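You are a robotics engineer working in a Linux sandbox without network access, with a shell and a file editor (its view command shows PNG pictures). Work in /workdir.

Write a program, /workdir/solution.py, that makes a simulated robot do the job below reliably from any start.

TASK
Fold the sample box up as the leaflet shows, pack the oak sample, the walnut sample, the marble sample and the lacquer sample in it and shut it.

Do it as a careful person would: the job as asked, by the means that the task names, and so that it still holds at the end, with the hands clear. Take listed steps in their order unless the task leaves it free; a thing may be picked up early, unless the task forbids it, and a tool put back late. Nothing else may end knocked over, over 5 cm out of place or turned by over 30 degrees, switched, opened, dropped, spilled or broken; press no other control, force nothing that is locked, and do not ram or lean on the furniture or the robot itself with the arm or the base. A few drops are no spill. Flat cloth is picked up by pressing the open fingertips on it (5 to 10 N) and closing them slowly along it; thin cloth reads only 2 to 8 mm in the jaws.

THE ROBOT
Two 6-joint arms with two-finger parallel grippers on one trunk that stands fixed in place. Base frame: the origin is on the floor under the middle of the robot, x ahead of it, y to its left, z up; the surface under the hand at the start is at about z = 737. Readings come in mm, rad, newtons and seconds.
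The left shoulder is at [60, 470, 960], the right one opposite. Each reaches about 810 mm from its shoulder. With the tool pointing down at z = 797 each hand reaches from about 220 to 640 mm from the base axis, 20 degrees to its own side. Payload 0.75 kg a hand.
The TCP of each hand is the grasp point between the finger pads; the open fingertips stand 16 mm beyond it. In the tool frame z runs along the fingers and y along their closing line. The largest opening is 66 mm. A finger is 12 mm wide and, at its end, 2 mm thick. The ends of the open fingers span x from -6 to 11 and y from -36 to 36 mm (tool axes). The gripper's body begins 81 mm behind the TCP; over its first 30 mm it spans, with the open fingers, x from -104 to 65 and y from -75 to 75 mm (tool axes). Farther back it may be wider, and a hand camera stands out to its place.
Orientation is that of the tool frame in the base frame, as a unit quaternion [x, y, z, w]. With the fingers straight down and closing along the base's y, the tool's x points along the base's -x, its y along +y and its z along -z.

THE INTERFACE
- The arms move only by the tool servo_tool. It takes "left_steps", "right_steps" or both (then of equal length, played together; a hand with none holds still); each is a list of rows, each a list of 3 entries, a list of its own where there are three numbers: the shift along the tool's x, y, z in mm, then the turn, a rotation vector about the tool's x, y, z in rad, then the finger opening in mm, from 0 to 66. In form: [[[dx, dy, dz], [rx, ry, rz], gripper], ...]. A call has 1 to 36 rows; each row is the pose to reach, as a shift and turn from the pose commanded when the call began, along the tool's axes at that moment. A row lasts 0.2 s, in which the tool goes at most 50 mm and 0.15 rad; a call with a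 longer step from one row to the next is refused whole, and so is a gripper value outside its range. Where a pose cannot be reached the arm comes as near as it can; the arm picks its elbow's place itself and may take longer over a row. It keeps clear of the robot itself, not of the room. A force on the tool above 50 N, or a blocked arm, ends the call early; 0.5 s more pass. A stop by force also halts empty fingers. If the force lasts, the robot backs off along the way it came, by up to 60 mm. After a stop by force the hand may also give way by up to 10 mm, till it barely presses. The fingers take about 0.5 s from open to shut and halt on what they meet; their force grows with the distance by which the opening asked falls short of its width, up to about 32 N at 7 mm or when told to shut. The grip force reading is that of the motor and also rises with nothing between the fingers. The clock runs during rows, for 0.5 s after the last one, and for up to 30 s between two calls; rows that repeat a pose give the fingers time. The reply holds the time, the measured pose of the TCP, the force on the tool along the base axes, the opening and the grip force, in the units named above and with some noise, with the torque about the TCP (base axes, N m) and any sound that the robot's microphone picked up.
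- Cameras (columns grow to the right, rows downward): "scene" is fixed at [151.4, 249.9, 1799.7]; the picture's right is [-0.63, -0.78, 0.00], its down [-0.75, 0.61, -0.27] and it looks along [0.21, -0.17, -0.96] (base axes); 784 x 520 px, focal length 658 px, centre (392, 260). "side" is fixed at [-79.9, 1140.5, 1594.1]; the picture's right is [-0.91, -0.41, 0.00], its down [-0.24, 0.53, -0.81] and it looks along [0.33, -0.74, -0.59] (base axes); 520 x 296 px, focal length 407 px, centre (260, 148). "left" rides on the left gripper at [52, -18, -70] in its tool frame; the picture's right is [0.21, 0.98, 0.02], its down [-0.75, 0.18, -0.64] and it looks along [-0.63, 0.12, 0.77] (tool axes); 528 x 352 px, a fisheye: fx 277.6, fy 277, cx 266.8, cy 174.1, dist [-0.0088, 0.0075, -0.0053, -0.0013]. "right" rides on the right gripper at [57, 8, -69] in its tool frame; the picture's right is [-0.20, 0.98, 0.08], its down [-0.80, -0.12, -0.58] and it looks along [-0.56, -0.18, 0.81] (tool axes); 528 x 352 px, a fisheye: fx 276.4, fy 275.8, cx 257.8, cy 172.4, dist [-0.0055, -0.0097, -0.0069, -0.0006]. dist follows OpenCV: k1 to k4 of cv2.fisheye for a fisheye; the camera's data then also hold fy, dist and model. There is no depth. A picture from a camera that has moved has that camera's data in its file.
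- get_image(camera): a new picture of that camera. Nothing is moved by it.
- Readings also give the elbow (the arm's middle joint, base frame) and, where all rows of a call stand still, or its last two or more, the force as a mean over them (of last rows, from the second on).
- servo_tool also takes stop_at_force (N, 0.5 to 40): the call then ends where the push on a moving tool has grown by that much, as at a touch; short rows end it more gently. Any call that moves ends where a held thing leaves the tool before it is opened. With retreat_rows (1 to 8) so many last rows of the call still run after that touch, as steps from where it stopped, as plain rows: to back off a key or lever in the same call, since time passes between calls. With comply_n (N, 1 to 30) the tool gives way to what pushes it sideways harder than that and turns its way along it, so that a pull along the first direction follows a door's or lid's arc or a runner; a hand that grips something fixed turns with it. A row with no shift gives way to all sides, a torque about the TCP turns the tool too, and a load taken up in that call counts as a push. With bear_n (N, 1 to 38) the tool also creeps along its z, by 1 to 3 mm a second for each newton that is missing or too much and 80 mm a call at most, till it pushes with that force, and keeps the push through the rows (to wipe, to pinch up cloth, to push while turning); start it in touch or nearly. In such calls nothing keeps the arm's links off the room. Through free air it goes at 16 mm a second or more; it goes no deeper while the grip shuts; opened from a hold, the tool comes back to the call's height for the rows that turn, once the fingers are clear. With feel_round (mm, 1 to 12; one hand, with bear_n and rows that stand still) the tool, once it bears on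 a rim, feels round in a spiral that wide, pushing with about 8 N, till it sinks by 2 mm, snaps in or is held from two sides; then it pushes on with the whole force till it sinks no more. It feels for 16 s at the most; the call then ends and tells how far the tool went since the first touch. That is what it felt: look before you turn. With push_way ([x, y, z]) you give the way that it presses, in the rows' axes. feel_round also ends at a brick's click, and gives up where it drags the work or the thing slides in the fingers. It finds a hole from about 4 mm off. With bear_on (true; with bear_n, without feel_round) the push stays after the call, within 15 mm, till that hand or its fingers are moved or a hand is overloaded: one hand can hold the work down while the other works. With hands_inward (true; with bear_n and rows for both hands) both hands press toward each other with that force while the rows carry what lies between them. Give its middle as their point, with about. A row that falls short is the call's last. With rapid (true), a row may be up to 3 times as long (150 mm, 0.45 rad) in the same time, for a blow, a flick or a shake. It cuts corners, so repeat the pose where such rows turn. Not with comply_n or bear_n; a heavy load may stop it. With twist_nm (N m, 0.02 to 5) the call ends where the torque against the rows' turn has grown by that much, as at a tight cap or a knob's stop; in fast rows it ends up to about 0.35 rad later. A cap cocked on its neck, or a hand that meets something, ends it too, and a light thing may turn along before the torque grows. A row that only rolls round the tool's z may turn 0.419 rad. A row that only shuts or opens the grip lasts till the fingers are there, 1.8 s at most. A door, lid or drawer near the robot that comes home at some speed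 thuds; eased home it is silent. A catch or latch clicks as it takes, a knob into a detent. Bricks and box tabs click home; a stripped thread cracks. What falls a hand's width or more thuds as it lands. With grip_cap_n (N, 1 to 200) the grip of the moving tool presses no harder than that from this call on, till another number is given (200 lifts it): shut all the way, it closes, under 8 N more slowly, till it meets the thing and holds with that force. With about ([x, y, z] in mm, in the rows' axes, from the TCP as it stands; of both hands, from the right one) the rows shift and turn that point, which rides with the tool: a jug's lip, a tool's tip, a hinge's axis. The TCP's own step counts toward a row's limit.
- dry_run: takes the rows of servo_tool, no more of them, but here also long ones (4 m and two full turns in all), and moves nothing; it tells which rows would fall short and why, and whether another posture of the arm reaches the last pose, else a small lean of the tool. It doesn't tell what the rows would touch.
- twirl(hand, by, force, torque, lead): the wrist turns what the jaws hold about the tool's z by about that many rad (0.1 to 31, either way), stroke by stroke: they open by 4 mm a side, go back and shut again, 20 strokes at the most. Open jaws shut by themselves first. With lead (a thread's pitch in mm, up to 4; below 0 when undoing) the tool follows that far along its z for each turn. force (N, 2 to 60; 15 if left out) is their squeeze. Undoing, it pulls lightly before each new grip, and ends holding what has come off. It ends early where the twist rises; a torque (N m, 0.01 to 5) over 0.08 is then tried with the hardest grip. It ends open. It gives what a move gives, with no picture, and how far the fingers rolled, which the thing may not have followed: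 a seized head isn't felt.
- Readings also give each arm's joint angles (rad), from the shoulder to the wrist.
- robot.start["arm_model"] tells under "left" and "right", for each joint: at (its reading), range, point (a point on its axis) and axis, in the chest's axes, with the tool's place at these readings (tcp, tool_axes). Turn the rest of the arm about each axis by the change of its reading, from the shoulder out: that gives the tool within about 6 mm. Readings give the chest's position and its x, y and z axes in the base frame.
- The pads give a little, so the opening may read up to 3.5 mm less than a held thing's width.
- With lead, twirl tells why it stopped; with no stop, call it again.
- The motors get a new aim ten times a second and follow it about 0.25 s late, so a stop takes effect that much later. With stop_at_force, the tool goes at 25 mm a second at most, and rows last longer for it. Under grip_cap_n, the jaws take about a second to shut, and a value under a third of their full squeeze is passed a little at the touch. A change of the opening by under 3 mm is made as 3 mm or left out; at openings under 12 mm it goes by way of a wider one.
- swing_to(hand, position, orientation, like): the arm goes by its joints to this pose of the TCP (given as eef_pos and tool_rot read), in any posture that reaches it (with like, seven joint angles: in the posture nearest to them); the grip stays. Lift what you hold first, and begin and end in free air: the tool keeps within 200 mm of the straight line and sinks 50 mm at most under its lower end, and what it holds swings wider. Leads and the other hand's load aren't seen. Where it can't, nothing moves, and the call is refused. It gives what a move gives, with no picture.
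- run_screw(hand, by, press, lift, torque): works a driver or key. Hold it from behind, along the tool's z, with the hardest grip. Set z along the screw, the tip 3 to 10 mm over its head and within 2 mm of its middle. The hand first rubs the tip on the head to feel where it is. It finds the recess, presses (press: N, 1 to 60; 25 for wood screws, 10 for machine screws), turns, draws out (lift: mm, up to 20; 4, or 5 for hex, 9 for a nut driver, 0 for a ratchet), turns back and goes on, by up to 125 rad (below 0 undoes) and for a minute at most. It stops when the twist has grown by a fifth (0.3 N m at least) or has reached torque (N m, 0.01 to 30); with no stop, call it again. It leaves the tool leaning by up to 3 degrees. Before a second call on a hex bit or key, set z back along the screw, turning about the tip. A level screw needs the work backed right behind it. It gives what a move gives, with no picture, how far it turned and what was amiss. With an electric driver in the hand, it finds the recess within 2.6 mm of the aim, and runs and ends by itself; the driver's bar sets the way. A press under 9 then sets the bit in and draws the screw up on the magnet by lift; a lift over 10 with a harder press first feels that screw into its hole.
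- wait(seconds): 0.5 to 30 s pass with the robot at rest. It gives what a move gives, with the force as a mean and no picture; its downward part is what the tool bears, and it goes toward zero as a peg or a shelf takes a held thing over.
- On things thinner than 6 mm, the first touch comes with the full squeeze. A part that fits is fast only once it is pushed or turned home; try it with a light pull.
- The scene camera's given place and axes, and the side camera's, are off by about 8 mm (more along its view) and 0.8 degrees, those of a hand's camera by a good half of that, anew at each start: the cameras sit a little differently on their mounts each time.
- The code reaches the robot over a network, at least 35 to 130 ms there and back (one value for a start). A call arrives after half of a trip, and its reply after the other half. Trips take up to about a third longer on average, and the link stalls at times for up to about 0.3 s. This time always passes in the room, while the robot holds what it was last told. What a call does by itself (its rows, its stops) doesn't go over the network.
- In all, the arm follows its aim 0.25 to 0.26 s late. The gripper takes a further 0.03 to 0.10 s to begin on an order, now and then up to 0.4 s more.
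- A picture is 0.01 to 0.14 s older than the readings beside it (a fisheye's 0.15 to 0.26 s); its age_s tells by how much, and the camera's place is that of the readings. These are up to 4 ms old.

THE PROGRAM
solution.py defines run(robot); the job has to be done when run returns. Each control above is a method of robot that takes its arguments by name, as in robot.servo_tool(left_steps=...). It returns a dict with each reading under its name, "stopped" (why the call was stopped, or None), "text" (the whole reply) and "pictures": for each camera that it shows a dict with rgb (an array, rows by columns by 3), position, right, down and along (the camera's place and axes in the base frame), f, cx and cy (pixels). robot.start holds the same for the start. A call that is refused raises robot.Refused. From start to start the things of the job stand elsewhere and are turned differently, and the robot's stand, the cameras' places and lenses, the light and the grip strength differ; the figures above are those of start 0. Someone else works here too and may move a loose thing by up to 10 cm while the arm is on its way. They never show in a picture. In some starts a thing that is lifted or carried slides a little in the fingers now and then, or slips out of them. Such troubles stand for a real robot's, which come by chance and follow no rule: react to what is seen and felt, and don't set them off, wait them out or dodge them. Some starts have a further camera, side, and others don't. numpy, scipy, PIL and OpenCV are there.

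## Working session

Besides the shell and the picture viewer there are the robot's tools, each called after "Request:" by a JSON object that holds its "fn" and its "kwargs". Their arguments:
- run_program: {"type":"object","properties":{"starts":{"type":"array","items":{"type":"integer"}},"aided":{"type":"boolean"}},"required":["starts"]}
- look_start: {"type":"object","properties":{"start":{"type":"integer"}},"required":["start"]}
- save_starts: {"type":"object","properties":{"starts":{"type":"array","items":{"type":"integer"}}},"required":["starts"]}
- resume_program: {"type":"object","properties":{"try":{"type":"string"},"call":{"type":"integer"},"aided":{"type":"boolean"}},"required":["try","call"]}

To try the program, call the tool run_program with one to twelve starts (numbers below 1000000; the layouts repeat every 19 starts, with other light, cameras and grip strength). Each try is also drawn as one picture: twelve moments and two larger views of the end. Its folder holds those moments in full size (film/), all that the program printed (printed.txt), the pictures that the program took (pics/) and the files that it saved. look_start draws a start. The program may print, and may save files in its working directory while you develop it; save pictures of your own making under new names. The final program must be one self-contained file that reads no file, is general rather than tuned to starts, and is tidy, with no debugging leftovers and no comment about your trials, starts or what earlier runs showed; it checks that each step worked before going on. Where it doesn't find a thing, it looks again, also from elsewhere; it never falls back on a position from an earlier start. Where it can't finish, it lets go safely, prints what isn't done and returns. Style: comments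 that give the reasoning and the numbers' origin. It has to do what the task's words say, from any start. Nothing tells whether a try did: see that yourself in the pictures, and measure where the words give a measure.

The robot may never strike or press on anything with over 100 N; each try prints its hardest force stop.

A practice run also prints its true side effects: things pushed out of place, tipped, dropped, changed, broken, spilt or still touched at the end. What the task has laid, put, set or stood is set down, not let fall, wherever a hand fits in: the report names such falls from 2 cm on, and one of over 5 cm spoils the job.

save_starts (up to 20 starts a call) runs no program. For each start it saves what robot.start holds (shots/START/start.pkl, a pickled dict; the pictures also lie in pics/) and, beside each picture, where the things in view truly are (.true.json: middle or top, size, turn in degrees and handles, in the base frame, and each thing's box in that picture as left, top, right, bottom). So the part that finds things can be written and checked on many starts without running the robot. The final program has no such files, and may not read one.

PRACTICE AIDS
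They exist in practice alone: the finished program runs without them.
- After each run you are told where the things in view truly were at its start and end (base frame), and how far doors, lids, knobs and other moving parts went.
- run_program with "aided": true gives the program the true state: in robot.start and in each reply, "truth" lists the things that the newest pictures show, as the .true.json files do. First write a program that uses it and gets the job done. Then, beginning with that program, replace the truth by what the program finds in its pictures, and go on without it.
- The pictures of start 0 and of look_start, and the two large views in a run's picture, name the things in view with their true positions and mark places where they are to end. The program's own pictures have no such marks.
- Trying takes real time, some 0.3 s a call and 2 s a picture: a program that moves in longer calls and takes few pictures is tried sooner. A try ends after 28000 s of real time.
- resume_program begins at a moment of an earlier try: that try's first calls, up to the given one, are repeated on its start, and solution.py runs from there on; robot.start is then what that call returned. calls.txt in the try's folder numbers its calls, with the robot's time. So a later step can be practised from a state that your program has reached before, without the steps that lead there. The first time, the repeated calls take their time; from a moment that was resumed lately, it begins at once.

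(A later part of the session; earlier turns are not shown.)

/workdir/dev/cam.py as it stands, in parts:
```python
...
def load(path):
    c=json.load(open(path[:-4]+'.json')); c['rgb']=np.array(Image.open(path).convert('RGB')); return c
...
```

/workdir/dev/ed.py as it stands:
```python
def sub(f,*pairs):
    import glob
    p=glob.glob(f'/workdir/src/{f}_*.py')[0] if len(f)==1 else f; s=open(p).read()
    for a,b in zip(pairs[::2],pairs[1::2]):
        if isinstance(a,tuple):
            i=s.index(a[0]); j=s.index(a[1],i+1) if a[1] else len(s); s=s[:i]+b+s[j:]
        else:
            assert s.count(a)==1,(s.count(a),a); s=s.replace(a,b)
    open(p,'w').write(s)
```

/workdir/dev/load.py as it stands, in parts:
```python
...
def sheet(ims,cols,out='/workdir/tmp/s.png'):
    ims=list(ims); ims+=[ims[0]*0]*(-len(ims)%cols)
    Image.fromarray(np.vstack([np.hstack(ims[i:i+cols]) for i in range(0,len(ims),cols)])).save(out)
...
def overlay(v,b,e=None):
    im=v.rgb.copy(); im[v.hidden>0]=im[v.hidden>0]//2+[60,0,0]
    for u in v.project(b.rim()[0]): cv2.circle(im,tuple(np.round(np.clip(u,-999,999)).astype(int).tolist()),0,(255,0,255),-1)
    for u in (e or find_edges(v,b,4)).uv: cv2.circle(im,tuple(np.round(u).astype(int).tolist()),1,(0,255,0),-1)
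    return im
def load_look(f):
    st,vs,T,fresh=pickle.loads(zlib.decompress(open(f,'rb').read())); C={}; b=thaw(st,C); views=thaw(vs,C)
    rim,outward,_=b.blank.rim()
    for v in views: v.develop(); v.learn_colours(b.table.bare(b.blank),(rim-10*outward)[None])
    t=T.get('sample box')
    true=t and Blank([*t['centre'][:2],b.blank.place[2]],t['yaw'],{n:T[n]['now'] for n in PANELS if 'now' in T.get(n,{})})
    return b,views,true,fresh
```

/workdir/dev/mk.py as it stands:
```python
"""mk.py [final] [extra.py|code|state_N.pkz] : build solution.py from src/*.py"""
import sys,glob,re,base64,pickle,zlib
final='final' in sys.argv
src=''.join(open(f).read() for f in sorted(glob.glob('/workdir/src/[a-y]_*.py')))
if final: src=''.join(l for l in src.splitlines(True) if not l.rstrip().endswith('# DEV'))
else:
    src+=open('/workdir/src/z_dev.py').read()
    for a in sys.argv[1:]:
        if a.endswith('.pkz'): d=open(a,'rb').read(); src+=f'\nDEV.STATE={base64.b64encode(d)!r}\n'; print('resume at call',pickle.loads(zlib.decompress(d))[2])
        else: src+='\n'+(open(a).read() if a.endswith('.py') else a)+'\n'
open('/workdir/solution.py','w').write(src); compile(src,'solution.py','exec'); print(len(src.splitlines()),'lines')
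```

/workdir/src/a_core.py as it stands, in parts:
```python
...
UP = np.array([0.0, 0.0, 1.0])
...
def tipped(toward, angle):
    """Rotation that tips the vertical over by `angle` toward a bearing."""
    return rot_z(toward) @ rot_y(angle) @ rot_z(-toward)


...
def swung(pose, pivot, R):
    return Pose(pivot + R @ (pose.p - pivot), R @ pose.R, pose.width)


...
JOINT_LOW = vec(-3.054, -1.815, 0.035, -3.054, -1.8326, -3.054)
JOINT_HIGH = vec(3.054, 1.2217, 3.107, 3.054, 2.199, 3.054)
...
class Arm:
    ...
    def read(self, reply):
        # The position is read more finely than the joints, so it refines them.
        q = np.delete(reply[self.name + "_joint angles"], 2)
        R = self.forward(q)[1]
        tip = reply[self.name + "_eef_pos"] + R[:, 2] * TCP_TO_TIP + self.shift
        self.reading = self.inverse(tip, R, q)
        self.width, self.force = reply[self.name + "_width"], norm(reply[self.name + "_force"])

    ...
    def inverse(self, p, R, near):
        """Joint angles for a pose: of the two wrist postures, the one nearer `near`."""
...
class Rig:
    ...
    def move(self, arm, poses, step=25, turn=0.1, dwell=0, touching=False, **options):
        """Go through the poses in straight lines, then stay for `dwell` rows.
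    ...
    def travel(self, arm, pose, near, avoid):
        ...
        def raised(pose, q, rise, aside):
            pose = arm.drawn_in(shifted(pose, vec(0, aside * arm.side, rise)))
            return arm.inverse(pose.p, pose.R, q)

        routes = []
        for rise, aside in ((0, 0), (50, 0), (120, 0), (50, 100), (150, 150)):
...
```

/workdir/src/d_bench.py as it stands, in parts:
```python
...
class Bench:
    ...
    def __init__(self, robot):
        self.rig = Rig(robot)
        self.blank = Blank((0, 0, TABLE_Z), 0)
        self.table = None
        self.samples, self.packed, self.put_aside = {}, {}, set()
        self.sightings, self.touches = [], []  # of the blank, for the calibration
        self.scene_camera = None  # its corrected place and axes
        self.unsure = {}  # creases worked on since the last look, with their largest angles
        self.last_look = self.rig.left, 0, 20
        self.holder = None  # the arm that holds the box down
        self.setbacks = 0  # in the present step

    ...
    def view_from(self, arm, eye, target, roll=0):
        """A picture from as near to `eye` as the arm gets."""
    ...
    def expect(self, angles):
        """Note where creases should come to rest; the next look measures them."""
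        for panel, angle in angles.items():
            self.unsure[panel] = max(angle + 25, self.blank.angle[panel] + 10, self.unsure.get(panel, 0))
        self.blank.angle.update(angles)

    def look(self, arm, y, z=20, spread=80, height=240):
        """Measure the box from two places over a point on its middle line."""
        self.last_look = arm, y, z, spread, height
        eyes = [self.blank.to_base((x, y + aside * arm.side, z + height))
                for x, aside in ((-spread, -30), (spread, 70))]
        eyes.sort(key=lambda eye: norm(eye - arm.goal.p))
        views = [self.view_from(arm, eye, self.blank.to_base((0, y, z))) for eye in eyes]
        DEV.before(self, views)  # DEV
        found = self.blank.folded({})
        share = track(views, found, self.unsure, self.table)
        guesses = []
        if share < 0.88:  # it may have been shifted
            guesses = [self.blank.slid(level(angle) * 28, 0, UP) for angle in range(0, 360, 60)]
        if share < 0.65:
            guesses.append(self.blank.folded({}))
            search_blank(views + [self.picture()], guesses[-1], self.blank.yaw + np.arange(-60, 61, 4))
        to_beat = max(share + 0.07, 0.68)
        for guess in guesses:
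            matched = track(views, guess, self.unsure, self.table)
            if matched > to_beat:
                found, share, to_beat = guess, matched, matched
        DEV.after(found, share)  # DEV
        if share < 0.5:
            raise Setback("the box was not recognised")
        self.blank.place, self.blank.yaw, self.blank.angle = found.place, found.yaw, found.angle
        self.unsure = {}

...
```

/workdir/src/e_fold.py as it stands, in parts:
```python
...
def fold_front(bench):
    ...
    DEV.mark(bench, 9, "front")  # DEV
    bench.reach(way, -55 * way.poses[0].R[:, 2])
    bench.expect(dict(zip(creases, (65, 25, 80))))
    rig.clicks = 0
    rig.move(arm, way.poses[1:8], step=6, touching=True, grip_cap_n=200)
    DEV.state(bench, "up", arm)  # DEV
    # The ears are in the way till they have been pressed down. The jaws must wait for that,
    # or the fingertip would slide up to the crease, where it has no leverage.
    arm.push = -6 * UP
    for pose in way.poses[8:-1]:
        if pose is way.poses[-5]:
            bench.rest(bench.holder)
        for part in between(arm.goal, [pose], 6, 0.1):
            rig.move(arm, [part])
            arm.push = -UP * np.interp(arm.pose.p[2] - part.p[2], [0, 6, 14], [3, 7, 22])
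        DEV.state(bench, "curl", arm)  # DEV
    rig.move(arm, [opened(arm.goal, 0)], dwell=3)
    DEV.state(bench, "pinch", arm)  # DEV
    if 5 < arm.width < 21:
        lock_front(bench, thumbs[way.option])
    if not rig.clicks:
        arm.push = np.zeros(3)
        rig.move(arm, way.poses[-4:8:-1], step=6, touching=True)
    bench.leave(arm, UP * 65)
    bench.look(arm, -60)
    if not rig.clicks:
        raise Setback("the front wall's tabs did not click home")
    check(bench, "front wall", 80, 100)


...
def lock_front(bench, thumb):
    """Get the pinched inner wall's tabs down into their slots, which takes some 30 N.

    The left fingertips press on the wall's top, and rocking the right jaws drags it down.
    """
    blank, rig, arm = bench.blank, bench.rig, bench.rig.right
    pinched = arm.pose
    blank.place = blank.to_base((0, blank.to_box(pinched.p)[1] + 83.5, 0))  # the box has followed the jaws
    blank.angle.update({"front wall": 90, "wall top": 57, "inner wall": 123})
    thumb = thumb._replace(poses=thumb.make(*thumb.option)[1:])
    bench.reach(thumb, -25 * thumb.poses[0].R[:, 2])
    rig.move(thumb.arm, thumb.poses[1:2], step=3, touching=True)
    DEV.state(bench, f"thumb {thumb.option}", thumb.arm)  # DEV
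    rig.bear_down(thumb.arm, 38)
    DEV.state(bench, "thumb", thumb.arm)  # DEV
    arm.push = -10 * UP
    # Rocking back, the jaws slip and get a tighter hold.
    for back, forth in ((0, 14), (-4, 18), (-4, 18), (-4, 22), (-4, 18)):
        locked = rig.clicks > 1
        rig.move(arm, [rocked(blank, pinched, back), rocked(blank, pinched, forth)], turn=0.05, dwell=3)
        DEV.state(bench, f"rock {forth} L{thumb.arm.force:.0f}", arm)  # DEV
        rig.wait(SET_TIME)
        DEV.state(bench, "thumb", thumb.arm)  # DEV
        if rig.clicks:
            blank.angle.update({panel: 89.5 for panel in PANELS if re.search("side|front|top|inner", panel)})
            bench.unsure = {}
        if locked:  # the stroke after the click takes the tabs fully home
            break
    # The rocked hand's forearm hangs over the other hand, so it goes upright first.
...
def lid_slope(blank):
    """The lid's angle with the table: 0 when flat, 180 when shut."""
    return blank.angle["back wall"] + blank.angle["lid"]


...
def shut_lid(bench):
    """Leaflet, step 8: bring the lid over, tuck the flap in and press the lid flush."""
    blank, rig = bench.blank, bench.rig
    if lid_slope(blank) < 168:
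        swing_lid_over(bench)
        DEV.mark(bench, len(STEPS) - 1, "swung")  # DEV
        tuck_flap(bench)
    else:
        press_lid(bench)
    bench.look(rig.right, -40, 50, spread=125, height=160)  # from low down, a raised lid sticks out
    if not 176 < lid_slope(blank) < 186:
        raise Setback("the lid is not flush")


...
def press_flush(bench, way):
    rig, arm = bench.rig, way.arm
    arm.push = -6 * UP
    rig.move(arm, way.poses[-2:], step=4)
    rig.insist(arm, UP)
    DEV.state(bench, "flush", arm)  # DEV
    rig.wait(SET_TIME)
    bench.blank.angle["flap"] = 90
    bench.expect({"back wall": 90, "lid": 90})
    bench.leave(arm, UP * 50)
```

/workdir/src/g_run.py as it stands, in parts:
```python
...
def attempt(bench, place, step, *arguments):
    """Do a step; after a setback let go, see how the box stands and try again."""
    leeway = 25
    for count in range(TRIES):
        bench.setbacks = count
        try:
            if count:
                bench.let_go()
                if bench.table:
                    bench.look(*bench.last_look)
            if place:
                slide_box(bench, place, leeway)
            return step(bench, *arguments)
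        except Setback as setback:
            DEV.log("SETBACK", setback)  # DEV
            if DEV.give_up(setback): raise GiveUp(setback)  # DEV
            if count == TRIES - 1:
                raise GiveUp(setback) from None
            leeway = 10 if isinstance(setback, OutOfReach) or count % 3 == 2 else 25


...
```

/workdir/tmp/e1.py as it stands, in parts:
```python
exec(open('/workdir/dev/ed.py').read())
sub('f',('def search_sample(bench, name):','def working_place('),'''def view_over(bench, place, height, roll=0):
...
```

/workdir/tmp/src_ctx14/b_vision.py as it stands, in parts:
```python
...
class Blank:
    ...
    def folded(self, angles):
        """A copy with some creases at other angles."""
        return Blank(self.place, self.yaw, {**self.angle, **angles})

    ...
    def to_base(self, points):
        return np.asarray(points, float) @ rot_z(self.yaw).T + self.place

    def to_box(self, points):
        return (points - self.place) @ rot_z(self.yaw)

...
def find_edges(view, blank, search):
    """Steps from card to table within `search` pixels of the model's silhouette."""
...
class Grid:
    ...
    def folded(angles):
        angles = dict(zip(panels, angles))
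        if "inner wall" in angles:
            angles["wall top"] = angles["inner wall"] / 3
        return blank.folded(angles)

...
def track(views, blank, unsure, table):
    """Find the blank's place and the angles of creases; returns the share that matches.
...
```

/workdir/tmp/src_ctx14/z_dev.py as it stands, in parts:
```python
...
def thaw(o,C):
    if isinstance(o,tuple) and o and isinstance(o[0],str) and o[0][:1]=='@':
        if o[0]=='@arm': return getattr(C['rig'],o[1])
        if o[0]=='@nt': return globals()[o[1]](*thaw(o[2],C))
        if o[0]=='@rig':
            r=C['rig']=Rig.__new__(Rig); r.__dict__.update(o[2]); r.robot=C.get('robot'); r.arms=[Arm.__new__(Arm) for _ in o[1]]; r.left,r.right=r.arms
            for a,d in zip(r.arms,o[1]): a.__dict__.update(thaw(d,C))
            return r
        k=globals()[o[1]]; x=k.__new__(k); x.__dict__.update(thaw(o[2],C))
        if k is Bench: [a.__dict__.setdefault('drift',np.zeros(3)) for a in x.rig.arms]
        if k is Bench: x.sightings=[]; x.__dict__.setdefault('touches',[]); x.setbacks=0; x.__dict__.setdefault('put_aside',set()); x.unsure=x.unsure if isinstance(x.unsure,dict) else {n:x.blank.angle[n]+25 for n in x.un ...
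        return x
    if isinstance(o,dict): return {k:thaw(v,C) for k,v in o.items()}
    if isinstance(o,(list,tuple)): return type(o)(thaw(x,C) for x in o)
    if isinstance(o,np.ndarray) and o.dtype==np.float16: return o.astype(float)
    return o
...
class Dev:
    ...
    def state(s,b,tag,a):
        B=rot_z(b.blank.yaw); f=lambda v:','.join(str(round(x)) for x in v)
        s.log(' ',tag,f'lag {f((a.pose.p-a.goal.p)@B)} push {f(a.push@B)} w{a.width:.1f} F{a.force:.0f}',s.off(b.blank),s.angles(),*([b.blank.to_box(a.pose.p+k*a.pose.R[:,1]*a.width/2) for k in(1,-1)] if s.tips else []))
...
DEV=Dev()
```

```bash
cd /workdir && sed -n '/^#642/,/^#707/p' runs/122_start45/log.txt | grep -v "thumb lag\|held thing" | cut -c1-200; cat > tmp/t.py <<'E'
exec(open('/workdir/dev/load.py').read())
ims=[]
for n in ('0617','0707'):
    b,views,true,fresh=load_look(f'runs/122_start45/look_{n}.pkz')
    k=b.blank.folded({}); s=track(views,k,b.unsure,b.table)
    print(n,b.unsure,round(s,2),b.blank.place,k.place,true.place,[(round(b.blank.angle[x]),round(k.angle[x]),round(true.angle[x])) for x in ('front wall','wall top','inner wall')])
    ims+=[overlay(v,k) for v in views]
sheet(ims,2)
E
python3 tmp/t.py
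```

```text
#642   curl lag -2,-1,-1 push 0,0,-3 w38.5 F12 err -5,9,-2,0 WT=96 RS=90 LS=90 RFE=93 LFE=93
#645   curl lag 0,-1,-1 push 0,0,-3 w28.6 F12 err -7,7,-2,1 FW=88 IW=45 RFE=90 LFE=90
#648   curl lag 1,-1,-1 push 0,0,-3 w19.3 F10 err -8,7,-2,1 IW=63
#650   curl lag 1,1,2 push 0,0,-4 w19.3 F12 err -8,7,-2,1 
#651   pinch lag 1,1,2 push 0,0,-4 w19.3 F14 err -8,7,-2,1 
#656   thumb (20, 34, 1) lag 2,-1,0 push 0,0,0 w0.0 F13 err -8,7,-2,1 WT=94 IW=67
#661   rock 14 L37 lag 0,5,0 push 0,0,-10 w24.1 F14 err -8,7,-2,1 
#663   rock 18 L36 lag 0,6,2 push 0,0,-10 w25.6 F15 err -8,7,-2,1 
#665   rock 18 L37 lag 0,6,3 push 0,0,-10 w24.7 F16 err -8,8,-2,1 
#667   rock 22 L39 lag 0,8,3 push 0,0,-10 w27.2 F17 err -8,7,-2,1 IW=64
#669   rock 18 L36 lag 0,6,3 push 0,0,-10 w25.0 F18 err -8,8,-2,1 WT=96
#681   look 0.80 [388. -45.] 1 err -8,-22,-2,1 FW=53(est 89) WT=56(est 21) IW=38(est 52) RS=80 LS=80 RFE=85 LFE=85
#681 SETBACK the front wall's tabs did not click home
#686   look 0.65 [388. -44.] 1 err -8,-21,-2,1 FW=53(est 87) WT=56(est 21) IW=38(est 52)
#687 held fold the front wall (35, 0, -1) 37 ((0, 40, 2), 0, 15, -1, 66.0) 14 24 False
#699   look 0.47 [390. -39.] 1 err -8,-13,-2,0 FW=53(est 87) WT=56(est 21) IW=38(est 52)
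#699 SETBACK the box was not recognised
#707   look 0.46 [389. -36.] 1 err -7,-13,-2,0 FW=53(est 87) WT=56(est 20) IW=38(est 52)
0617 {} 0.82 [391.79 -38.48 730.02] [391.96 -31.75 729.91] [400.   -43.   730.02] [(44, 43, 53), (29, 29, 45), (38, 38, 13)]Traceback (most recent call last):
  File "/workdir/tmp/t.py", line 4, in <module>
    b,views,true,fresh=load_look(f'runs/122_start45/look_{n}.pkz')
                       ~~~~~~~~~^^^^^^^^^^^^^^^^^^^^^^^^^^^^^^^^^^
  File "<string>", line 35, in load_look
FileNotFoundError: [Errno 2] No such file or directory: 'runs/122_start45/look_0707.pkz'
```

View /workdir/tmp/s.png

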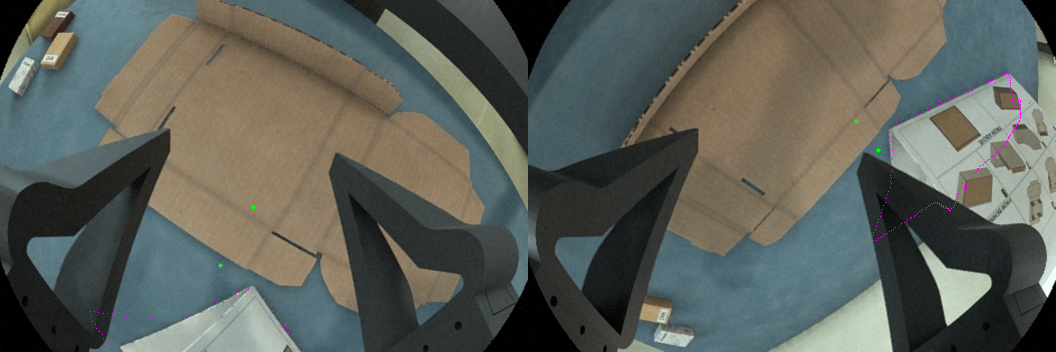

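```bash
cd /workdir && ls runs/122_start45/ | grep look_0[567] | tr '\n' ' '; sed -i "s/('0617','0707')/('0617','0686')/" tmp/t.py; python3 tmp/t.py
```

```text
look_0507.pkz look_0520.pkz look_0541.pkz look_0553.pkz look_0586.pkz look_0592.pkz look_0606.pkz look_0617.pkz look_0681.pkz look_0686.pkz look_0698.pkz look_0706.pkz look_0712.pkz look_0718.pkz look_0724.pkz look_0730.pkz look_0736.pkz look_0742.pkz look_0748.pkz look_0754.pkz 0617 {} 0.82 [391.79 -38.48 730.02] [391.96 -31.75 729.91] [400.   -43.   730.02] [(44, 43, 53), (29, 29, 45), (38, 38, 13)]
0686 {} 0.65 [388.2  -45.25 729.92] [388.12 -43.94 729.94] [396.   -23.   729.92] [(89, 87, 53), (21, 21, 56), (52, 52, 38)]
```

View /workdir/tmp/s.png

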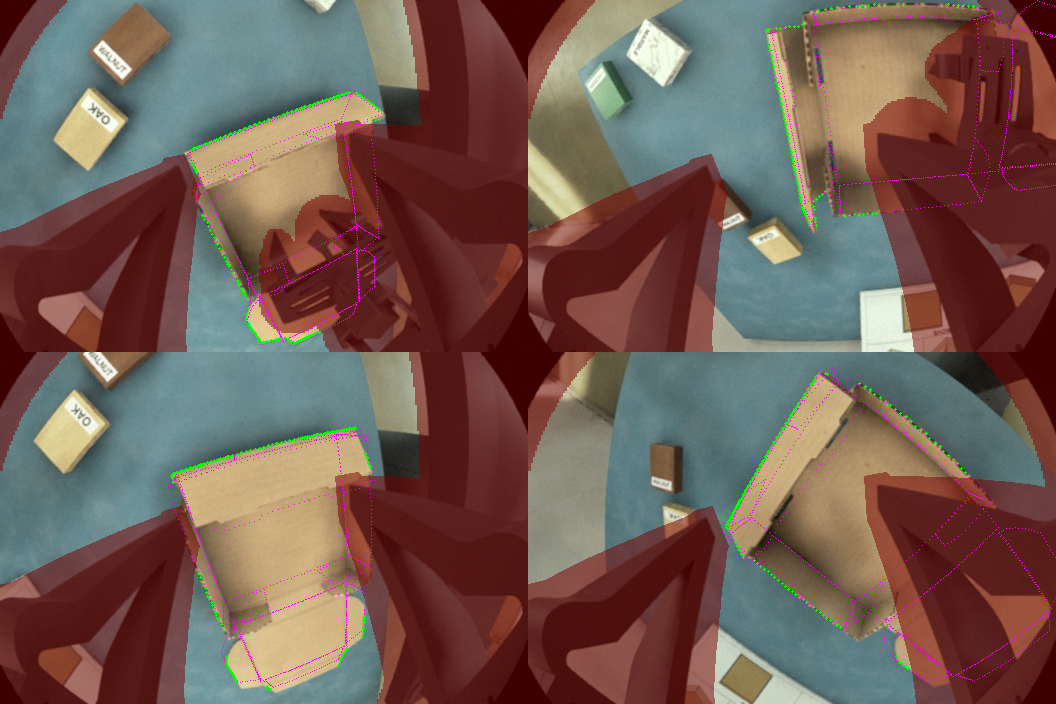

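```bash
cd /workdir && grep -E "pinch|rock|thumb \(" runs/122_start41/log.txt | cut -c1-120; sed -n '/^#58[5-9]/,/===== 10/p' runs/122_start44/log.txt | cut -c1-150 | grep -v "thumb lag\|!!"; sed -n '/===== 18/,$p' runs/122_start44/log.txt | cut -c1-150
```

```text
#561   pinch lag 0,4,3 push 0,0,-5 w18.1 F14 err -5,4,0,0 
#569   thumb (20, 34, 1) lag -1,3,-1 push 0,0,0 w0.0 F4 err -5,6,0,0 WT=93 IW=67
#574   rock 14 L34 lag 0,1,-1 push 0,0,-10 w11.8 F11 err -5,5,0,0 FW=90 WT=69 IW=111
#576   rock 18 L34 lag 0,3,-3 push 0,0,-10 w13.7 F9 err -5,5,0,0 WT=81 IW=99
#578   rock 18 L34 lag -1,2,-5 push 0,0,-10 w14.2 F16 err -5,5,0,0 WT=83 IW=97
#798 ===== 18 shut the box t=1794
#798 held swing the lid over (48, 1) 40 ((0, -83, 51), 0, 50, 1, 66.0) 21 20 False
#806   look 0.99 [395. -32.] 0 err 4,-2,-1,0 WT=81(est 89) IW=98(est 90)
#806 SETBACK the left arm does not reach [ 362.  266. 1099.]
#813   look 0.99 [395. -31.] 0 err 4,-1,-1,0 WT=81(est 89)
#817   look 0.99 [395. -32.] 0 err 4,-2,-1,0 WT=81(est 89)
#817 held swing the lid over (48, 1) 40 ((0, -83, 51), 0, 50, 1, 66.0) 21 20 False
#825   look 0.99 [398. -30.] -1 err 5,-2,-1,-1 WT=81(est 89) IW=98(est 90)
#830   over lag 2,2,0 push 0,0,0 w65.8 F15 err 4,-2,-1,-1 BW=91 L=60
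#838   look 0.74 [395. -33.] 0 err 3,-3,-1,0 WT=81(est 89) IW=98(est 90)
#838 plan tuck the flap in right (20, -1) 23 21
#838 plan back the box left (45, 1) 17 17
#843   low lag 0,2,4 push 0,0,0 w66.0 F15 err 4,0,-1,0 L=65
#848   stop lag 0,0,2 push 0,0,-12 w66.0 F27 err 4,1,-1,-1 
#851   bent lag 0,0,2 push -1,4,-6 w26.4 F8 err 1,-2,-1,0 BW=85 L=74 FL=105 RBE=89 LBE=89
#852   in lag -1,0,-2 push -1,4,-6 w28.4 F10 err 2,-3,-1,0 L=87 FL=101
#853   flush lag -1,-1,-1 push 0,0,-6 w31.5 F15 err 2,2,-1,-1 BW=87 L=92 FL=87
#861   look 0.90 [396. -38.] 1 err 3,-3,-2,0 WT=81(est 89) IW=98(est 90) L=92(est 107)
#861 SETBACK the lid is not flush
#866   look 0.82 [395. -38.] 1 err 2,-3,-2,0 WT=81(est 89) IW=98(est 90) L=92(est 107)
#870   flush lag -1,-2,-4 push 0,0,1 w31.0 F5 err 1,-5,-2,0 L=95 FL=85
#876   look 0.90 [396. -36.] 1 err 2,-4,-2,0 WT=81(est 89) IW=98(est 90) FL=85(est 90)
```

```bash
cd /workdir && python3 - <<'E'
exec(open('/workdir/dev/ed.py').read())
sub('a','''            return arm.inverse(pose.p, pose.R, q)

        routes''','''            return np.clip(arm.inverse(pose.p, pose.R, q), JOINT_LOW + 0.1, JOINT_HIGH - 0.1)

        routes''')
sub('d','''        self.last_look = self.rig.left, 0, 20
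''','''        self.last_unsure, self.last_look = {}, (self.rig.left, 0)
''',
'''        views = [self.view_from(arm, eye, self.blank.to_base((0, y, z))) for eye in eyes]
''','''        views = [self.view_from(arm, eye, self.blank.to_base((0, y, z))) for eye in eyes]
        if overview:
            views += [self.view_from(arm, self.blank.to_base((x, 70, 300)), self.blank.to_base((0, 120, 0)))
                      for x in (70, -70)]
''',
'''spread=80, height=240):''','''spread=80, height=240, overview=False):''',
'''        self.unsure = {}

''','''        self.last_unsure, self.unsure = self.unsure or self.last_unsure, {}

    def look_again(self):
        """Repeat the last look with more views, as it may have mistaken a fold for a shift."""
        self.unsure = self.unsure or self.last_unsure
        self.look(*self.last_look, overview=True)

''')
sub('g','bench.look(*bench.last_look)','bench.look_again()')
sub('z',"x.setbacks=0;","x.setbacks=0; x.__dict__.setdefault('last_unsure',{});")
sub('e','''    DEV.state(bench, "pinch", arm)  # DEV
''','''    DEV.state(bench, "pinch", arm)  # DEV
    if arm.width > 13:  # the tabs have jammed on the floor; tipping the wall out lifts them
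        upright, arm.push = arm.goal, -3 * UP
        for pose in (swung(upright, blank.to_base((0, -88, 0)), tipped(blank.yaw - 90, 14)), upright):
            rig.move(arm, [pose], turn=0.05, dwell=3)
            DEV.state(bench, "unjam", arm)  # DEV
''',
'''    blank.place = blank.to_base((0, blank.to_box(pinched.p)[1] + 83.5, 0))  # the box has followed the jaws
''','''    blank.place = blank.to_base((0, blank.to_box(pinched.p)[1] - pinched.width / 2 + 87.5, 0))  # it follows the jaws
''',
'turn=0.05, dwell=3)\n        DEV.state(bench, f"rock','turn=0.035, dwell=3)\n        DEV.state(bench, f"rock',
'''    arm.push = -6 * UP
    rig.move(arm, way.poses[-2:], step=4)''','''    arm.push = -4 * UP
    rig.move(arm, way.poses[-2:], step=4)''',
'''    bench.blank.angle["flap"] = 90
    bench.expect({"back wall": 90, "lid": 90})
''','''    bench.blank.angle.update({"back wall": 88, "lid": 92, "flap": 88})
    bench.unsure = {"back wall": 92, "lid": 96}  # they can only have sprung back
''',
'if not 176 < lid_slope(blank) < 186:','if lid_slope(blank) < 176:')
E
python3 dev/mk.py runs/122_start45/state_9.pkz "DEV.patience=4;DEV.last=9"
```

```text
resume at call 520
2661 lines
```

Request:
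{"fn": "resume_program", "kwargs": {"try": "122_start45", "call": 520, "aided": true}}

```text
start 45: the program ran to its end; ended at 1314 s after 81 calls; force stops 0; side effects: none; picture: runs/123_start45/film.png
truly, at the start (base frame, mm): sample box middle [379.0, 164.0, 734.0], turned 13.0 degrees; oak sample middle [431.0, -102.0, 741.0], turned 3.0 degrees; sample box inside top [379.0, 166.0, 735.0], turned 13.0 degrees; walnut sample middle [492.0, -225.0, 741.0], turned -179.0 degrees; marble sample middle [391.0, -264.0, 741.0], turned -126.0 degrees; lacquer sample middle [316.0, -112.0, 741.0], turned 12.0 degrees; sample box left side middle [266.0, 139.0, 734.0], turned to 0.0 degrees (shut 90.0, open 0.0); sample box front wall middle [403.0, 56.0, 734.0], turned to -0.0 degrees (shut 90.0, open 0.0); sample box left front ear middle [291.0, 29.0, 734.0], turned to -0.0 degrees (shut 90.0, open 0.0); sample box wall top middle [409.0, 29.0, 734.0], turned to -0.0 degrees (shut 90.0, open 0.0); sample box inner wall middle [415.0, 3.0, 734.0], turned to 0.0 degrees (shut 90.0, open 0.0); sample box back wall middle [355.0, 272.0, 734.0], turned to -0.0 degrees (shut 90.0, open 0.0); sample box left back ear middle [242.0, 246.0, 734.0], turned to 0.0 degrees (shut 90.0, open 0.0); sample box right side middle [492.0, 190.0, 734.0], turned to 0.0 degrees (shut 90.0, open 0.0); sample box right front ear middle [516.0, 80.0, 734.0], turned to -0.0 degrees (shut 90.0, open 0.0); sample box right back ear middle [467.0, 297.0, 734.0], turned to 0.0 degrees (shut 90.0, open 0.0)
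truly, at the end (base frame, mm): sample box middle [410.0, -19.0, 734.0], turned -1.0 degrees; oak sample middle [578.0, -212.0, 741.0], turned -64.0 degrees; sample box inside top [410.0, -17.0, 735.0], turned -1.0 degrees; walnut sample middle [509.0, -273.0, 741.0], turned 114.0 degrees; marble sample middle [295.0, -292.0, 741.0], turned -53.0 degrees; lacquer sample middle [316.0, -392.0, 741.0], turned -74.0 degrees; sample box lid flap middle [413.0, 299.0, 734.0], turned to 0.0 degrees (shut 90.0, open 0.0); sample box left lid wing middle [307.0, 202.0, 734.0], turned to 0.2 degrees (shut 90.0, open 0.0); sample box lid middle [412.0, 198.0, 734.0], turned to 0.0 degrees (shut 90.0, open 0.0); sample box left front ear middle [346.0, -101.0, 758.0], turned to 89.6 degrees (shut 90.0, open 0.0); sample box wall top middle [409.0, -102.0, 781.0], turned to 93.8 degrees (shut 90.0, open 0.0); sample box front wall middle [409.0, -105.0, 758.0], turned to 89.4 degrees (shut 90.0, open 0.0); sample box right lid wing middle [518.0, 200.0, 734.0], turned to 0.0 degrees (shut 90.0, open 0.0); sample box inner wall middle [409.0, -98.0, 758.0], turned to 85.3 degrees (shut 90.0, open 0.0); sample box left back ear middle [346.0, 65.0, 758.0], turned to 91.5 degrees (shut 90.0, open 0.0); sample box back wall middle [411.0, 92.0, 734.0], turned to -0.0 degrees (shut 90.0, open 0.0)
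truly, parts that move: sample box left side turns from 90 (shut) to 0 (open) degrees: 0 at the start, 0 to 134.2 on the way, 89.7 at the end; sample box front wall turns from 90 (shut) to 0 (open) degrees: -0 at the start, -0.1 to 94.2 on the way, 89.4 at the end; sample box left front ear turns from 90 (shut) to 0 (open) degrees: -0 at the start, -0.4 to 143.9 on the way, 89.6 at the end; sample box wall top turns from 90 (shut) to 0 (open) degrees: -0 at the start, -0.1 to 94 on the way, 93.8 at the end; sample box inner wall turns from 90 (shut) to 0 (open) degrees: 0 at the start, -0.2 to 104.9 on the way, 85.3 at the end; sample box back wall turns from 90 (shut) to 0 (open) degrees: -0 at the start, -1.4 to 0.7 on the way, -0 at the end; sample box left back ear turns from 90 (shut) to 0 (open) degrees: 0 at the start, -0.1 to 154.7 on the way, 91.5 at the end; sample box right side turns from 90 (shut) to 0 (open) degrees: 0 at the start, 0 to 134.3 on the way, 89.7 at the end
```

```bash
cd /workdir; sed -n '/ up /,$p' runs/123_start45/log.txt | grep -v "thumb lag\|held thing" | cut -c1-130; python3 dev/mk.py runs/122_start45/front.pkz "DEV.patience=4;DEV.last=9"
```

```text
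#556   up lag 2,-1,-1 push 0,0,0 w61.6 F11 err -10,-1,-2,-1 FW=88 WT=17 IW=21 LFE=89
#559   curl lag 1,-1,-3 push 0,0,-3 w61.7 F14 err -10,-1,-2,-1 FW=94 WT=25 IW=27 RFE=112 LFE=110
#562   curl lag 1,2,0 push 0,0,-3 w62.5 F13 err -10,-1,-2,-1 WT=45
#563   curl lag 2,4,3 push 0,0,-5 w55.1 F8 err -10,-1,-2,-1 IW=30 LFE=112
#565   curl lag 2,5,10 push 0,0,-15 w48.2 F12 err -10,-1,-2,-1 WT=49 IW=32
#569   curl lag 4,7,14 push 0,0,-21 w41.0 F30 err -13,-1,-2,-1 FW=92 WT=59 IW=34 RS=85 LS=85
#571   curl lag 4,11,20 push 0,0,-22 w33.1 F33 err -13,0,-2,0 IW=40
#573   curl lag -1,-2,-5 push 0,0,-3 w22.0 F12 err -13,10,-3,1 tilt1 FW=89 WT=92 IW=68 RS=89 LS=89 RFE=90 LFE=90
#577 !! servo_tool heard: click, click
#577   curl lag -1,0,-4 push 0,0,-3 w8.5 F13 err -13,4,-2,1 WT=80 IW=101
#578   pinch lag -1,0,-4 push 0,0,-3 w8.5 F10 err -13,4,-2,1 
#584   thumb (20, 34, 1) lag 0,-1,1 push 0,0,0 w0.0 F14 err -13,2,-2,1 
#589   rock 14 L34 lag 0,5,-2 push 0,0,-10 w13.1 F13 err -13,2,-2,1 WT=94 IW=87
#600   look 0.86 [403. -15.] 0 err -7,4,-2,1 WT=94(est 89) IW=85(est 90)
#600 ===== 10 raise the back wall t=1308
resume at call 617
2661 lines
```

Request:
{"fn": "resume_program", "kwargs": {"try": "122_start45", "call": 617, "aided": true}}

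```text
start 45: the program ran to its end; ended at 1446 s after 54 calls; force stops 0; side effects: none; picture: runs/124_start45/film.png
truly, at the start (base frame, mm): sample box middle [379.0, 164.0, 734.0], turned 13.0 degrees; oak sample middle [431.0, -102.0, 741.0], turned 3.0 degrees; sample box inside top [379.0, 166.0, 735.0], turned 13.0 degrees; walnut sample middle [492.0, -225.0, 741.0], turned -179.0 degrees; marble sample middle [391.0, -264.0, 741.0], turned -126.0 degrees; lacquer sample middle [316.0, -112.0, 741.0], turned 12.0 degrees; sample box left side middle [266.0, 139.0, 734.0], turned to 0.0 degrees (shut 90.0, open 0.0); sample box front wall middle [403.0, 56.0, 734.0], turned to -0.0 degrees (shut 90.0, open 0.0); sample box left front ear middle [291.0, 29.0, 734.0], turned to -0.0 degrees (shut 90.0, open 0.0); sample box wall top middle [409.0, 29.0, 734.0], turned to -0.0 degrees (shut 90.0, open 0.0); sample box inner wall middle [415.0, 3.0, 734.0], turned to 0.0 degrees (shut 90.0, open 0.0); sample box back wall middle [355.0, 272.0, 734.0], turned to -0.0 degrees (shut 90.0, open 0.0); sample box left back ear middle [242.0, 246.0, 734.0], turned to 0.0 degrees (shut 90.0, open 0.0); sample box right side middle [492.0, 190.0, 734.0], turned to 0.0 degrees (shut 90.0, open 0.0); sample box right front ear middle [516.0, 80.0, 734.0], turned to -0.0 degrees (shut 90.0, open 0.0); sample box right back ear middle [467.0, 297.0, 734.0], turned to 0.0 degrees (shut 90.0, open 0.0)
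truly, at the end (base frame, mm): sample box middle [398.0, -31.0, 734.0], turned 0.0 degrees; oak sample middle [578.0, -212.0, 741.0], turned -64.0 degrees; sample box inside top [398.0, -29.0, 735.0], turned 0.0 degrees; walnut sample middle [509.0, -273.0, 741.0], turned 114.0 degrees; marble sample middle [295.0, -292.0, 741.0], turned -53.0 degrees; lacquer sample middle [316.0, -392.0, 741.0], turned -74.0 degrees; sample box lid flap middle [399.0, 286.0, 734.0], turned to 0.0 degrees (shut 90.0, open 0.0); sample box left lid wing middle [293.0, 189.0, 734.0], turned to 0.0 degrees (shut 90.0, open 0.0); sample box lid middle [399.0, 185.0, 734.0], turned to 0.0 degrees (shut 90.0, open 0.0); sample box wall top middle [397.0, -115.0, 781.0], turned to 94.0 degrees (shut 90.0, open 0.0); sample box left front ear middle [335.0, -114.0, 758.0], turned to 89.6 degrees (shut 90.0, open 0.0); sample box front wall middle [397.0, -118.0, 758.0], turned to 89.4 degrees (shut 90.0, open 0.0); sample box inner wall middle [397.0, -111.0, 758.0], turned to 85.1 degrees (shut 90.0, open 0.0); sample box right lid wing middle [504.0, 188.0, 734.0], turned to 0.0 degrees (shut 90.0, open 0.0); sample box right front ear middle [460.0, -115.0, 758.0], turned to 89.6 degrees (shut 90.0, open 0.0); sample box left back ear middle [334.0, 52.0, 758.0], turned to 91.6 degrees (shut 90.0, open 0.0)
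truly, parts that move: sample box left side turns from 90 (shut) to 0 (open) degrees: 0 at the start, 0 to 91.7 on the way, 89.7 at the end; sample box front wall turns from 90 (shut) to 0 (open) degrees: -0 at the start, -0.1 to 94.2 on the way, 89.4 at the end; sample box left front ear turns from 90 (shut) to 0 (open) degrees: -0 at the start, -0 to 115.1 on the way, 89.6 at the end; sample box wall top turns from 90 (shut) to 0 (open) degrees: -0 at the start, -0 to 98.4 on the way, 94 at the end; sample box inner wall turns from 90 (shut) to 0 (open) degrees: 0 at the start, -0.2 to 108.4 on the way, 85.1 at the end; sample box back wall turns from 90 (shut) to 0 (open) degrees: -0 at the start, -1.6 to 0.1 on the way, -0 at the end; sample box left back ear turns from 90 (shut) to 0 (open) degrees: 0 at the start, 0 to 92.1 on the way, 91.6 at the end; sample box right side turns from 90 (shut) to 0 (open) degrees: 0 at the start, 0 to 91.7 on the way, 89.7 at the end
```

```bash
cd /workdir && grep -E "pinch|unjam|rock|click|look|SETB" runs/124_start45/log.txt | cut -c1-150; grep -n "look\|SETB\|pushed" runs/118_start37/log.txt | sed -n '1,22p' | cut -c1-130
```

```text
#643   pinch lag -2,5,3 push 0,0,-5 w18.9 F15 err -5,4,-2,0 
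#644   unjam lag -1,3,5 push 0,0,-3 w13.7 F11 err -6,7,-2,0 tilt2 WT=77 IW=92
#645   unjam lag 1,1,3 push 0,0,-3 w13.0 F15 err -9,5,-2,1 WT=74 IW=97 RS=88 LS=88
#652 !! servo_tool heard: click, click
#655   rock 14 L33 lag -1,4,-3 push 0,0,-10 w11.9 F11 err -9,1,-2,1 
#670   look 0.84 [390. -29.] 0 err -8,2,-2,0 WT=94(est 89) IW=85(est 90)
25:#105   pushed True [-74. 323.] to [390.  50.] -6 lag 3,1,0 push 8,-1,-8 w22.4 F16 err -26,10,-3,7 
26:#111   look 0.60 [355.  50.] -13 err -3,5,-3,0 
29:#122   pushed True [-120.  170.] to [385.  60.] -13 lag -1,-1,0 push 7,4,-8 w22.4 F16 err -17,-4,-3,3 
30:#128   look 0.63 [370.  56.] -16 err -3,5,-3,0 
33:#141   pushed False [ 117. -144.] to [398.  84.] -4 lag 0,-1,0 push 0,0,0 w65.7 F20 err -21,-32,-3,-11 
34:#146   look 1.00 [396.  86.] -5 err -3,5,-3,0 
37:#164   pushed False [-118.  278.] to [403.  65.] -1 lag -2,1,0 push 0,0,0 w65.7 F7 err -12,23,-3,-3 
38:#170   look 0.13 [403.  69.] -2 err -3,7,-3,0 
39:#170 SETBACK the box was not recognised
40:#176   look 0.46 [403.  66.] -2 err -3,4,-3,0 
41:#176 SETBACK the box was not recognised
42:#182   look 0.53 [405.  69.] -2 err -2,7,-3,0 
58:#227   look 0.89 [406.  66.] -2 err -2,5,-4,0 LS=26(est 32)
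60:#239   look 0.76 [406.  66.] -2 err -2,5,-4,0 LS=26(est 32)
62:#258   look 0.78 [406.  66.] -2 err -3,5,-4,0 LS=81
72:#280   look 0.58 [399.  68.] -2 err -2,6,-4,0 RS=23
74:#291   look 0.89 [399.  67.] -2 err -3,4,-4,0 
76:#309   look 0.79 [399.  68.] -1 err -3,4,-4,1 RS=82 RFE=-1 RBE=-1
79:#321   look 0.64 [399.  68.] -1 err -3,4,-4,1 
81:#335   look 0.78 [399.  70.] 0 err -2,4,-4,1 RBE=93
85:#353   look 0.61 [399.  70.] -1 err -4,4,-4,0 LBE=92
89:#359   pushed by haul lag 1,0,-1 push 0,0,0 w2.0 F17 err 3,111,-4,-2 LS=81
```

```bash
cd /workdir; cat > tmp/t.py <<'E'
exec(open('/workdir/dev/load.py').read())
ims=[]
b,views,true,fresh=load_look('runs/118_start37/look_0170.pkz')
k=b.blank.folded({}); s=track(views,k,b.unsure,b.table); print(s,DEV.match,k.place,true.place)
for v in views:
    e=find_edges(v,k,6); print(len(e.uv),e[-1], np.percentile(v.rgb[v.card>0.5],[10,50,90],axis=0).tolist())
ims=[overlay(v,k) for v in views]+[np.uint8(np.dstack([v.card]*3)*255) for v in views]
sheet(ims,2)
E
python3 tmp/t.py; sed -n '/    def learn_colours/,/^Panel\|^CARD\|^def /p' src/b_vision.py; sed -n '/^def find_edges/,/^def fit/p' src/b_vision.py
```

```text
    def learn_colours(self, on_table, on_card=None):
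        """Take the table's tint from the bluest of some places, the card's from others.

        `warmth` is then 0 on the table, 1 on card and about 0.4 on grey things.
        """
        red_less_blue = np.float32([1, -1])
        tints, lights = (self.seen_at(image, on_table) for image in (self.tint, self.light))
        if len(tints) < 100:
            self.hidden[:], tints, lights = 1, self.tint[0], self.light[0]
        blue = tints @ red_less_blue < np.percentile(tints @ red_less_blue, 6) + 0.15
        tint = np.median(tints[blue], axis=0)
        self.colour = np.dstack([self.tint, self.light - np.percentile(lights[blue], 85)])
        # Things differ from the table in tint or, like white marble, are far lighter.
        unlike = np.maximum(norm(self.tint - tint) / max(0.55 * norm(tint), 0.09),
                            self.colour[..., 2] / 0.25)
        self.thing = np.float32(np.interp(unlike, [0.75, 1.25], [-1, 1]))
        warmth = (self.tint - tint) @ red_less_blue
        card = [] if on_card is None else self.seen_at(warmth, on_card)
        self.warmth = warmth / (max(float(np.percentile(card, 60)), 0.4) if len(card) > 20 else 0.65)
        self.card = np.float32(np.interp(self.warmth, [0.15, 0.35, 0.55, 0.8], [-1, 0, 0, 1])
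                               * (self.hidden == 0))


# ---------------------------------------------------------------- the blank

# The blank as measured in calibrated pictures of it. Each panel has the panel it
# hangs on, the bearing in which it leaves its crease, the crease's distance from the
# origin along that bearing, and its outline in the flat blank.
Panel = namedtuple("Panel", "parent outward crease outline")
def find_edges(view, blank, search):
    """Steps from card to table within `search` pixels of the model's silhouette."""
    points, outward, faces = blank.rim()
    uv = view.project(points)
    along = view.project(points + np.cross(faces, outward)) - uv
    normal = along[:, ::-1] * [1, -1] / (norm(along)[:, None] + 1e-9)
    normal *= np.sign(((view.project(points + outward) - uv) * normal).sum(1))[:, None]
    # Of the card's two faces, the one that lies farther out makes the silhouette.
    to_face = view.project(points + faces * CARD / 2) - uv
    face = np.sign((to_face * normal).sum(1))[:, None]
    covered = filled(uv, view.light.shape).astype(np.float32)
    uv = uv + face * to_face

    def across(steps):
        return uv[:, None] + normal[:, None] * np.asarray(steps)[:, None]

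    sought = ((sample_at(covered, across([2.5, 4, 6])).max(1) < 0.3) & outward.any(1)
              & (sample_at(view.hidden, across([-4, 0, 4]), 1).max(1) == 0))
    steps = np.arange(-search - 4, search + 4.1, 0.5)
    warmth, redness = sample_at(view.warmth, across(steps)), sample_at(view.red_less_blue, across(steps))
    seen = sample_at(view.hidden, across(steps), 1) == 0
    is_step = seen[:, :-16] & seen[:, 16:] & (warmth[:, :-16] > 0.65) & (warmth[:, 16:] < 0.33)
    drop = redness[:, 6:-10] - redness[:, 10:-6]
    peak = (drop * is_step * (1 - 0.3 * abs(steps[8:-8]) / search)).argmax(1)
    rows = np.arange(len(peak))
    index = np.flatnonzero(sought & is_step[rows, peak] & (drop[rows, peak] > 4)
                           & (peak > 0) & (peak < drop.shape[1] - 1))
    a, b, c = (drop[index, peak[index] + k] for k in (-1, 0, 1))
    offset = steps[8:-8][peak[index]] + 0.5 * np.clip(0.5 * (a - c) / np.minimum(a - 2 * b + c, -1e-6), -1, 1)
    due = sought & (sample_at(view.over_table, across([6]))[:, 0] > 0)
    due[index] = True
    return Edges(index, face[index], uv[index] + normal[index] * offset[:, None], normal[index], due.sum())


def fit(sightings, apply, spread, searches, other_misses=list):Traceback (most recent call last):
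  File "/workdir/tmp/t.py", line 3, in <module>
    b,views,true,fresh=load_look('runs/118_start37/look_0170.pkz')
                       ~~~~~~~~~^^^^^^^^^^^^^^^^^^^^^^^^^^^^^^^^^^
  File "<string>", line 35, in load_look
FileNotFoundError: [Errno 2] No such file or directory: 'runs/118_start37/look_0170.pkz'
```

View /workdir/tmp/s.png

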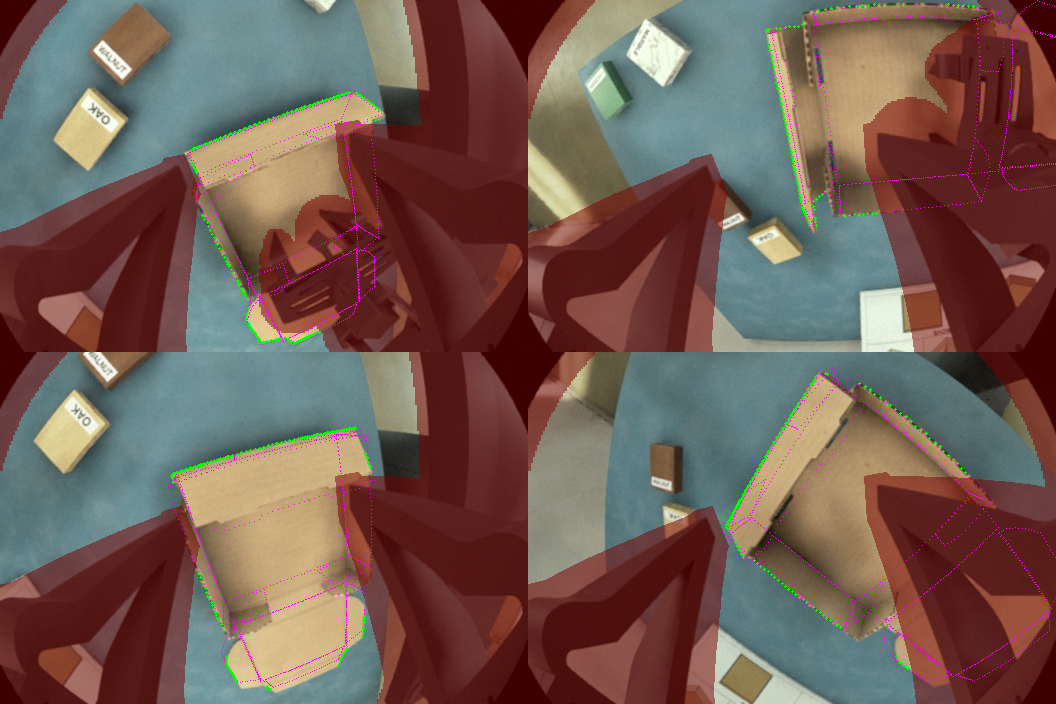

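```bash
cd /workdir && f=$(ls runs/118_start37/ | grep look_016); sed -i "s/look_0170.pkz/$f/" tmp/t.py; python3 tmp/t.py
```

```text
0.13194444444444445 (np.int64(38), np.int64(288)) [403.12  68.97 730.06] [406.    62.   730.04]
28 150 [[252.0, 232.0, 175.0], [255.0, 248.0, 211.0], [255.0, 255.0, 220.0]]
24 138 [[144.0, 117.0, 93.0], [251.0, 206.0, 155.0], [255.0, 254.0, 223.0]]
```

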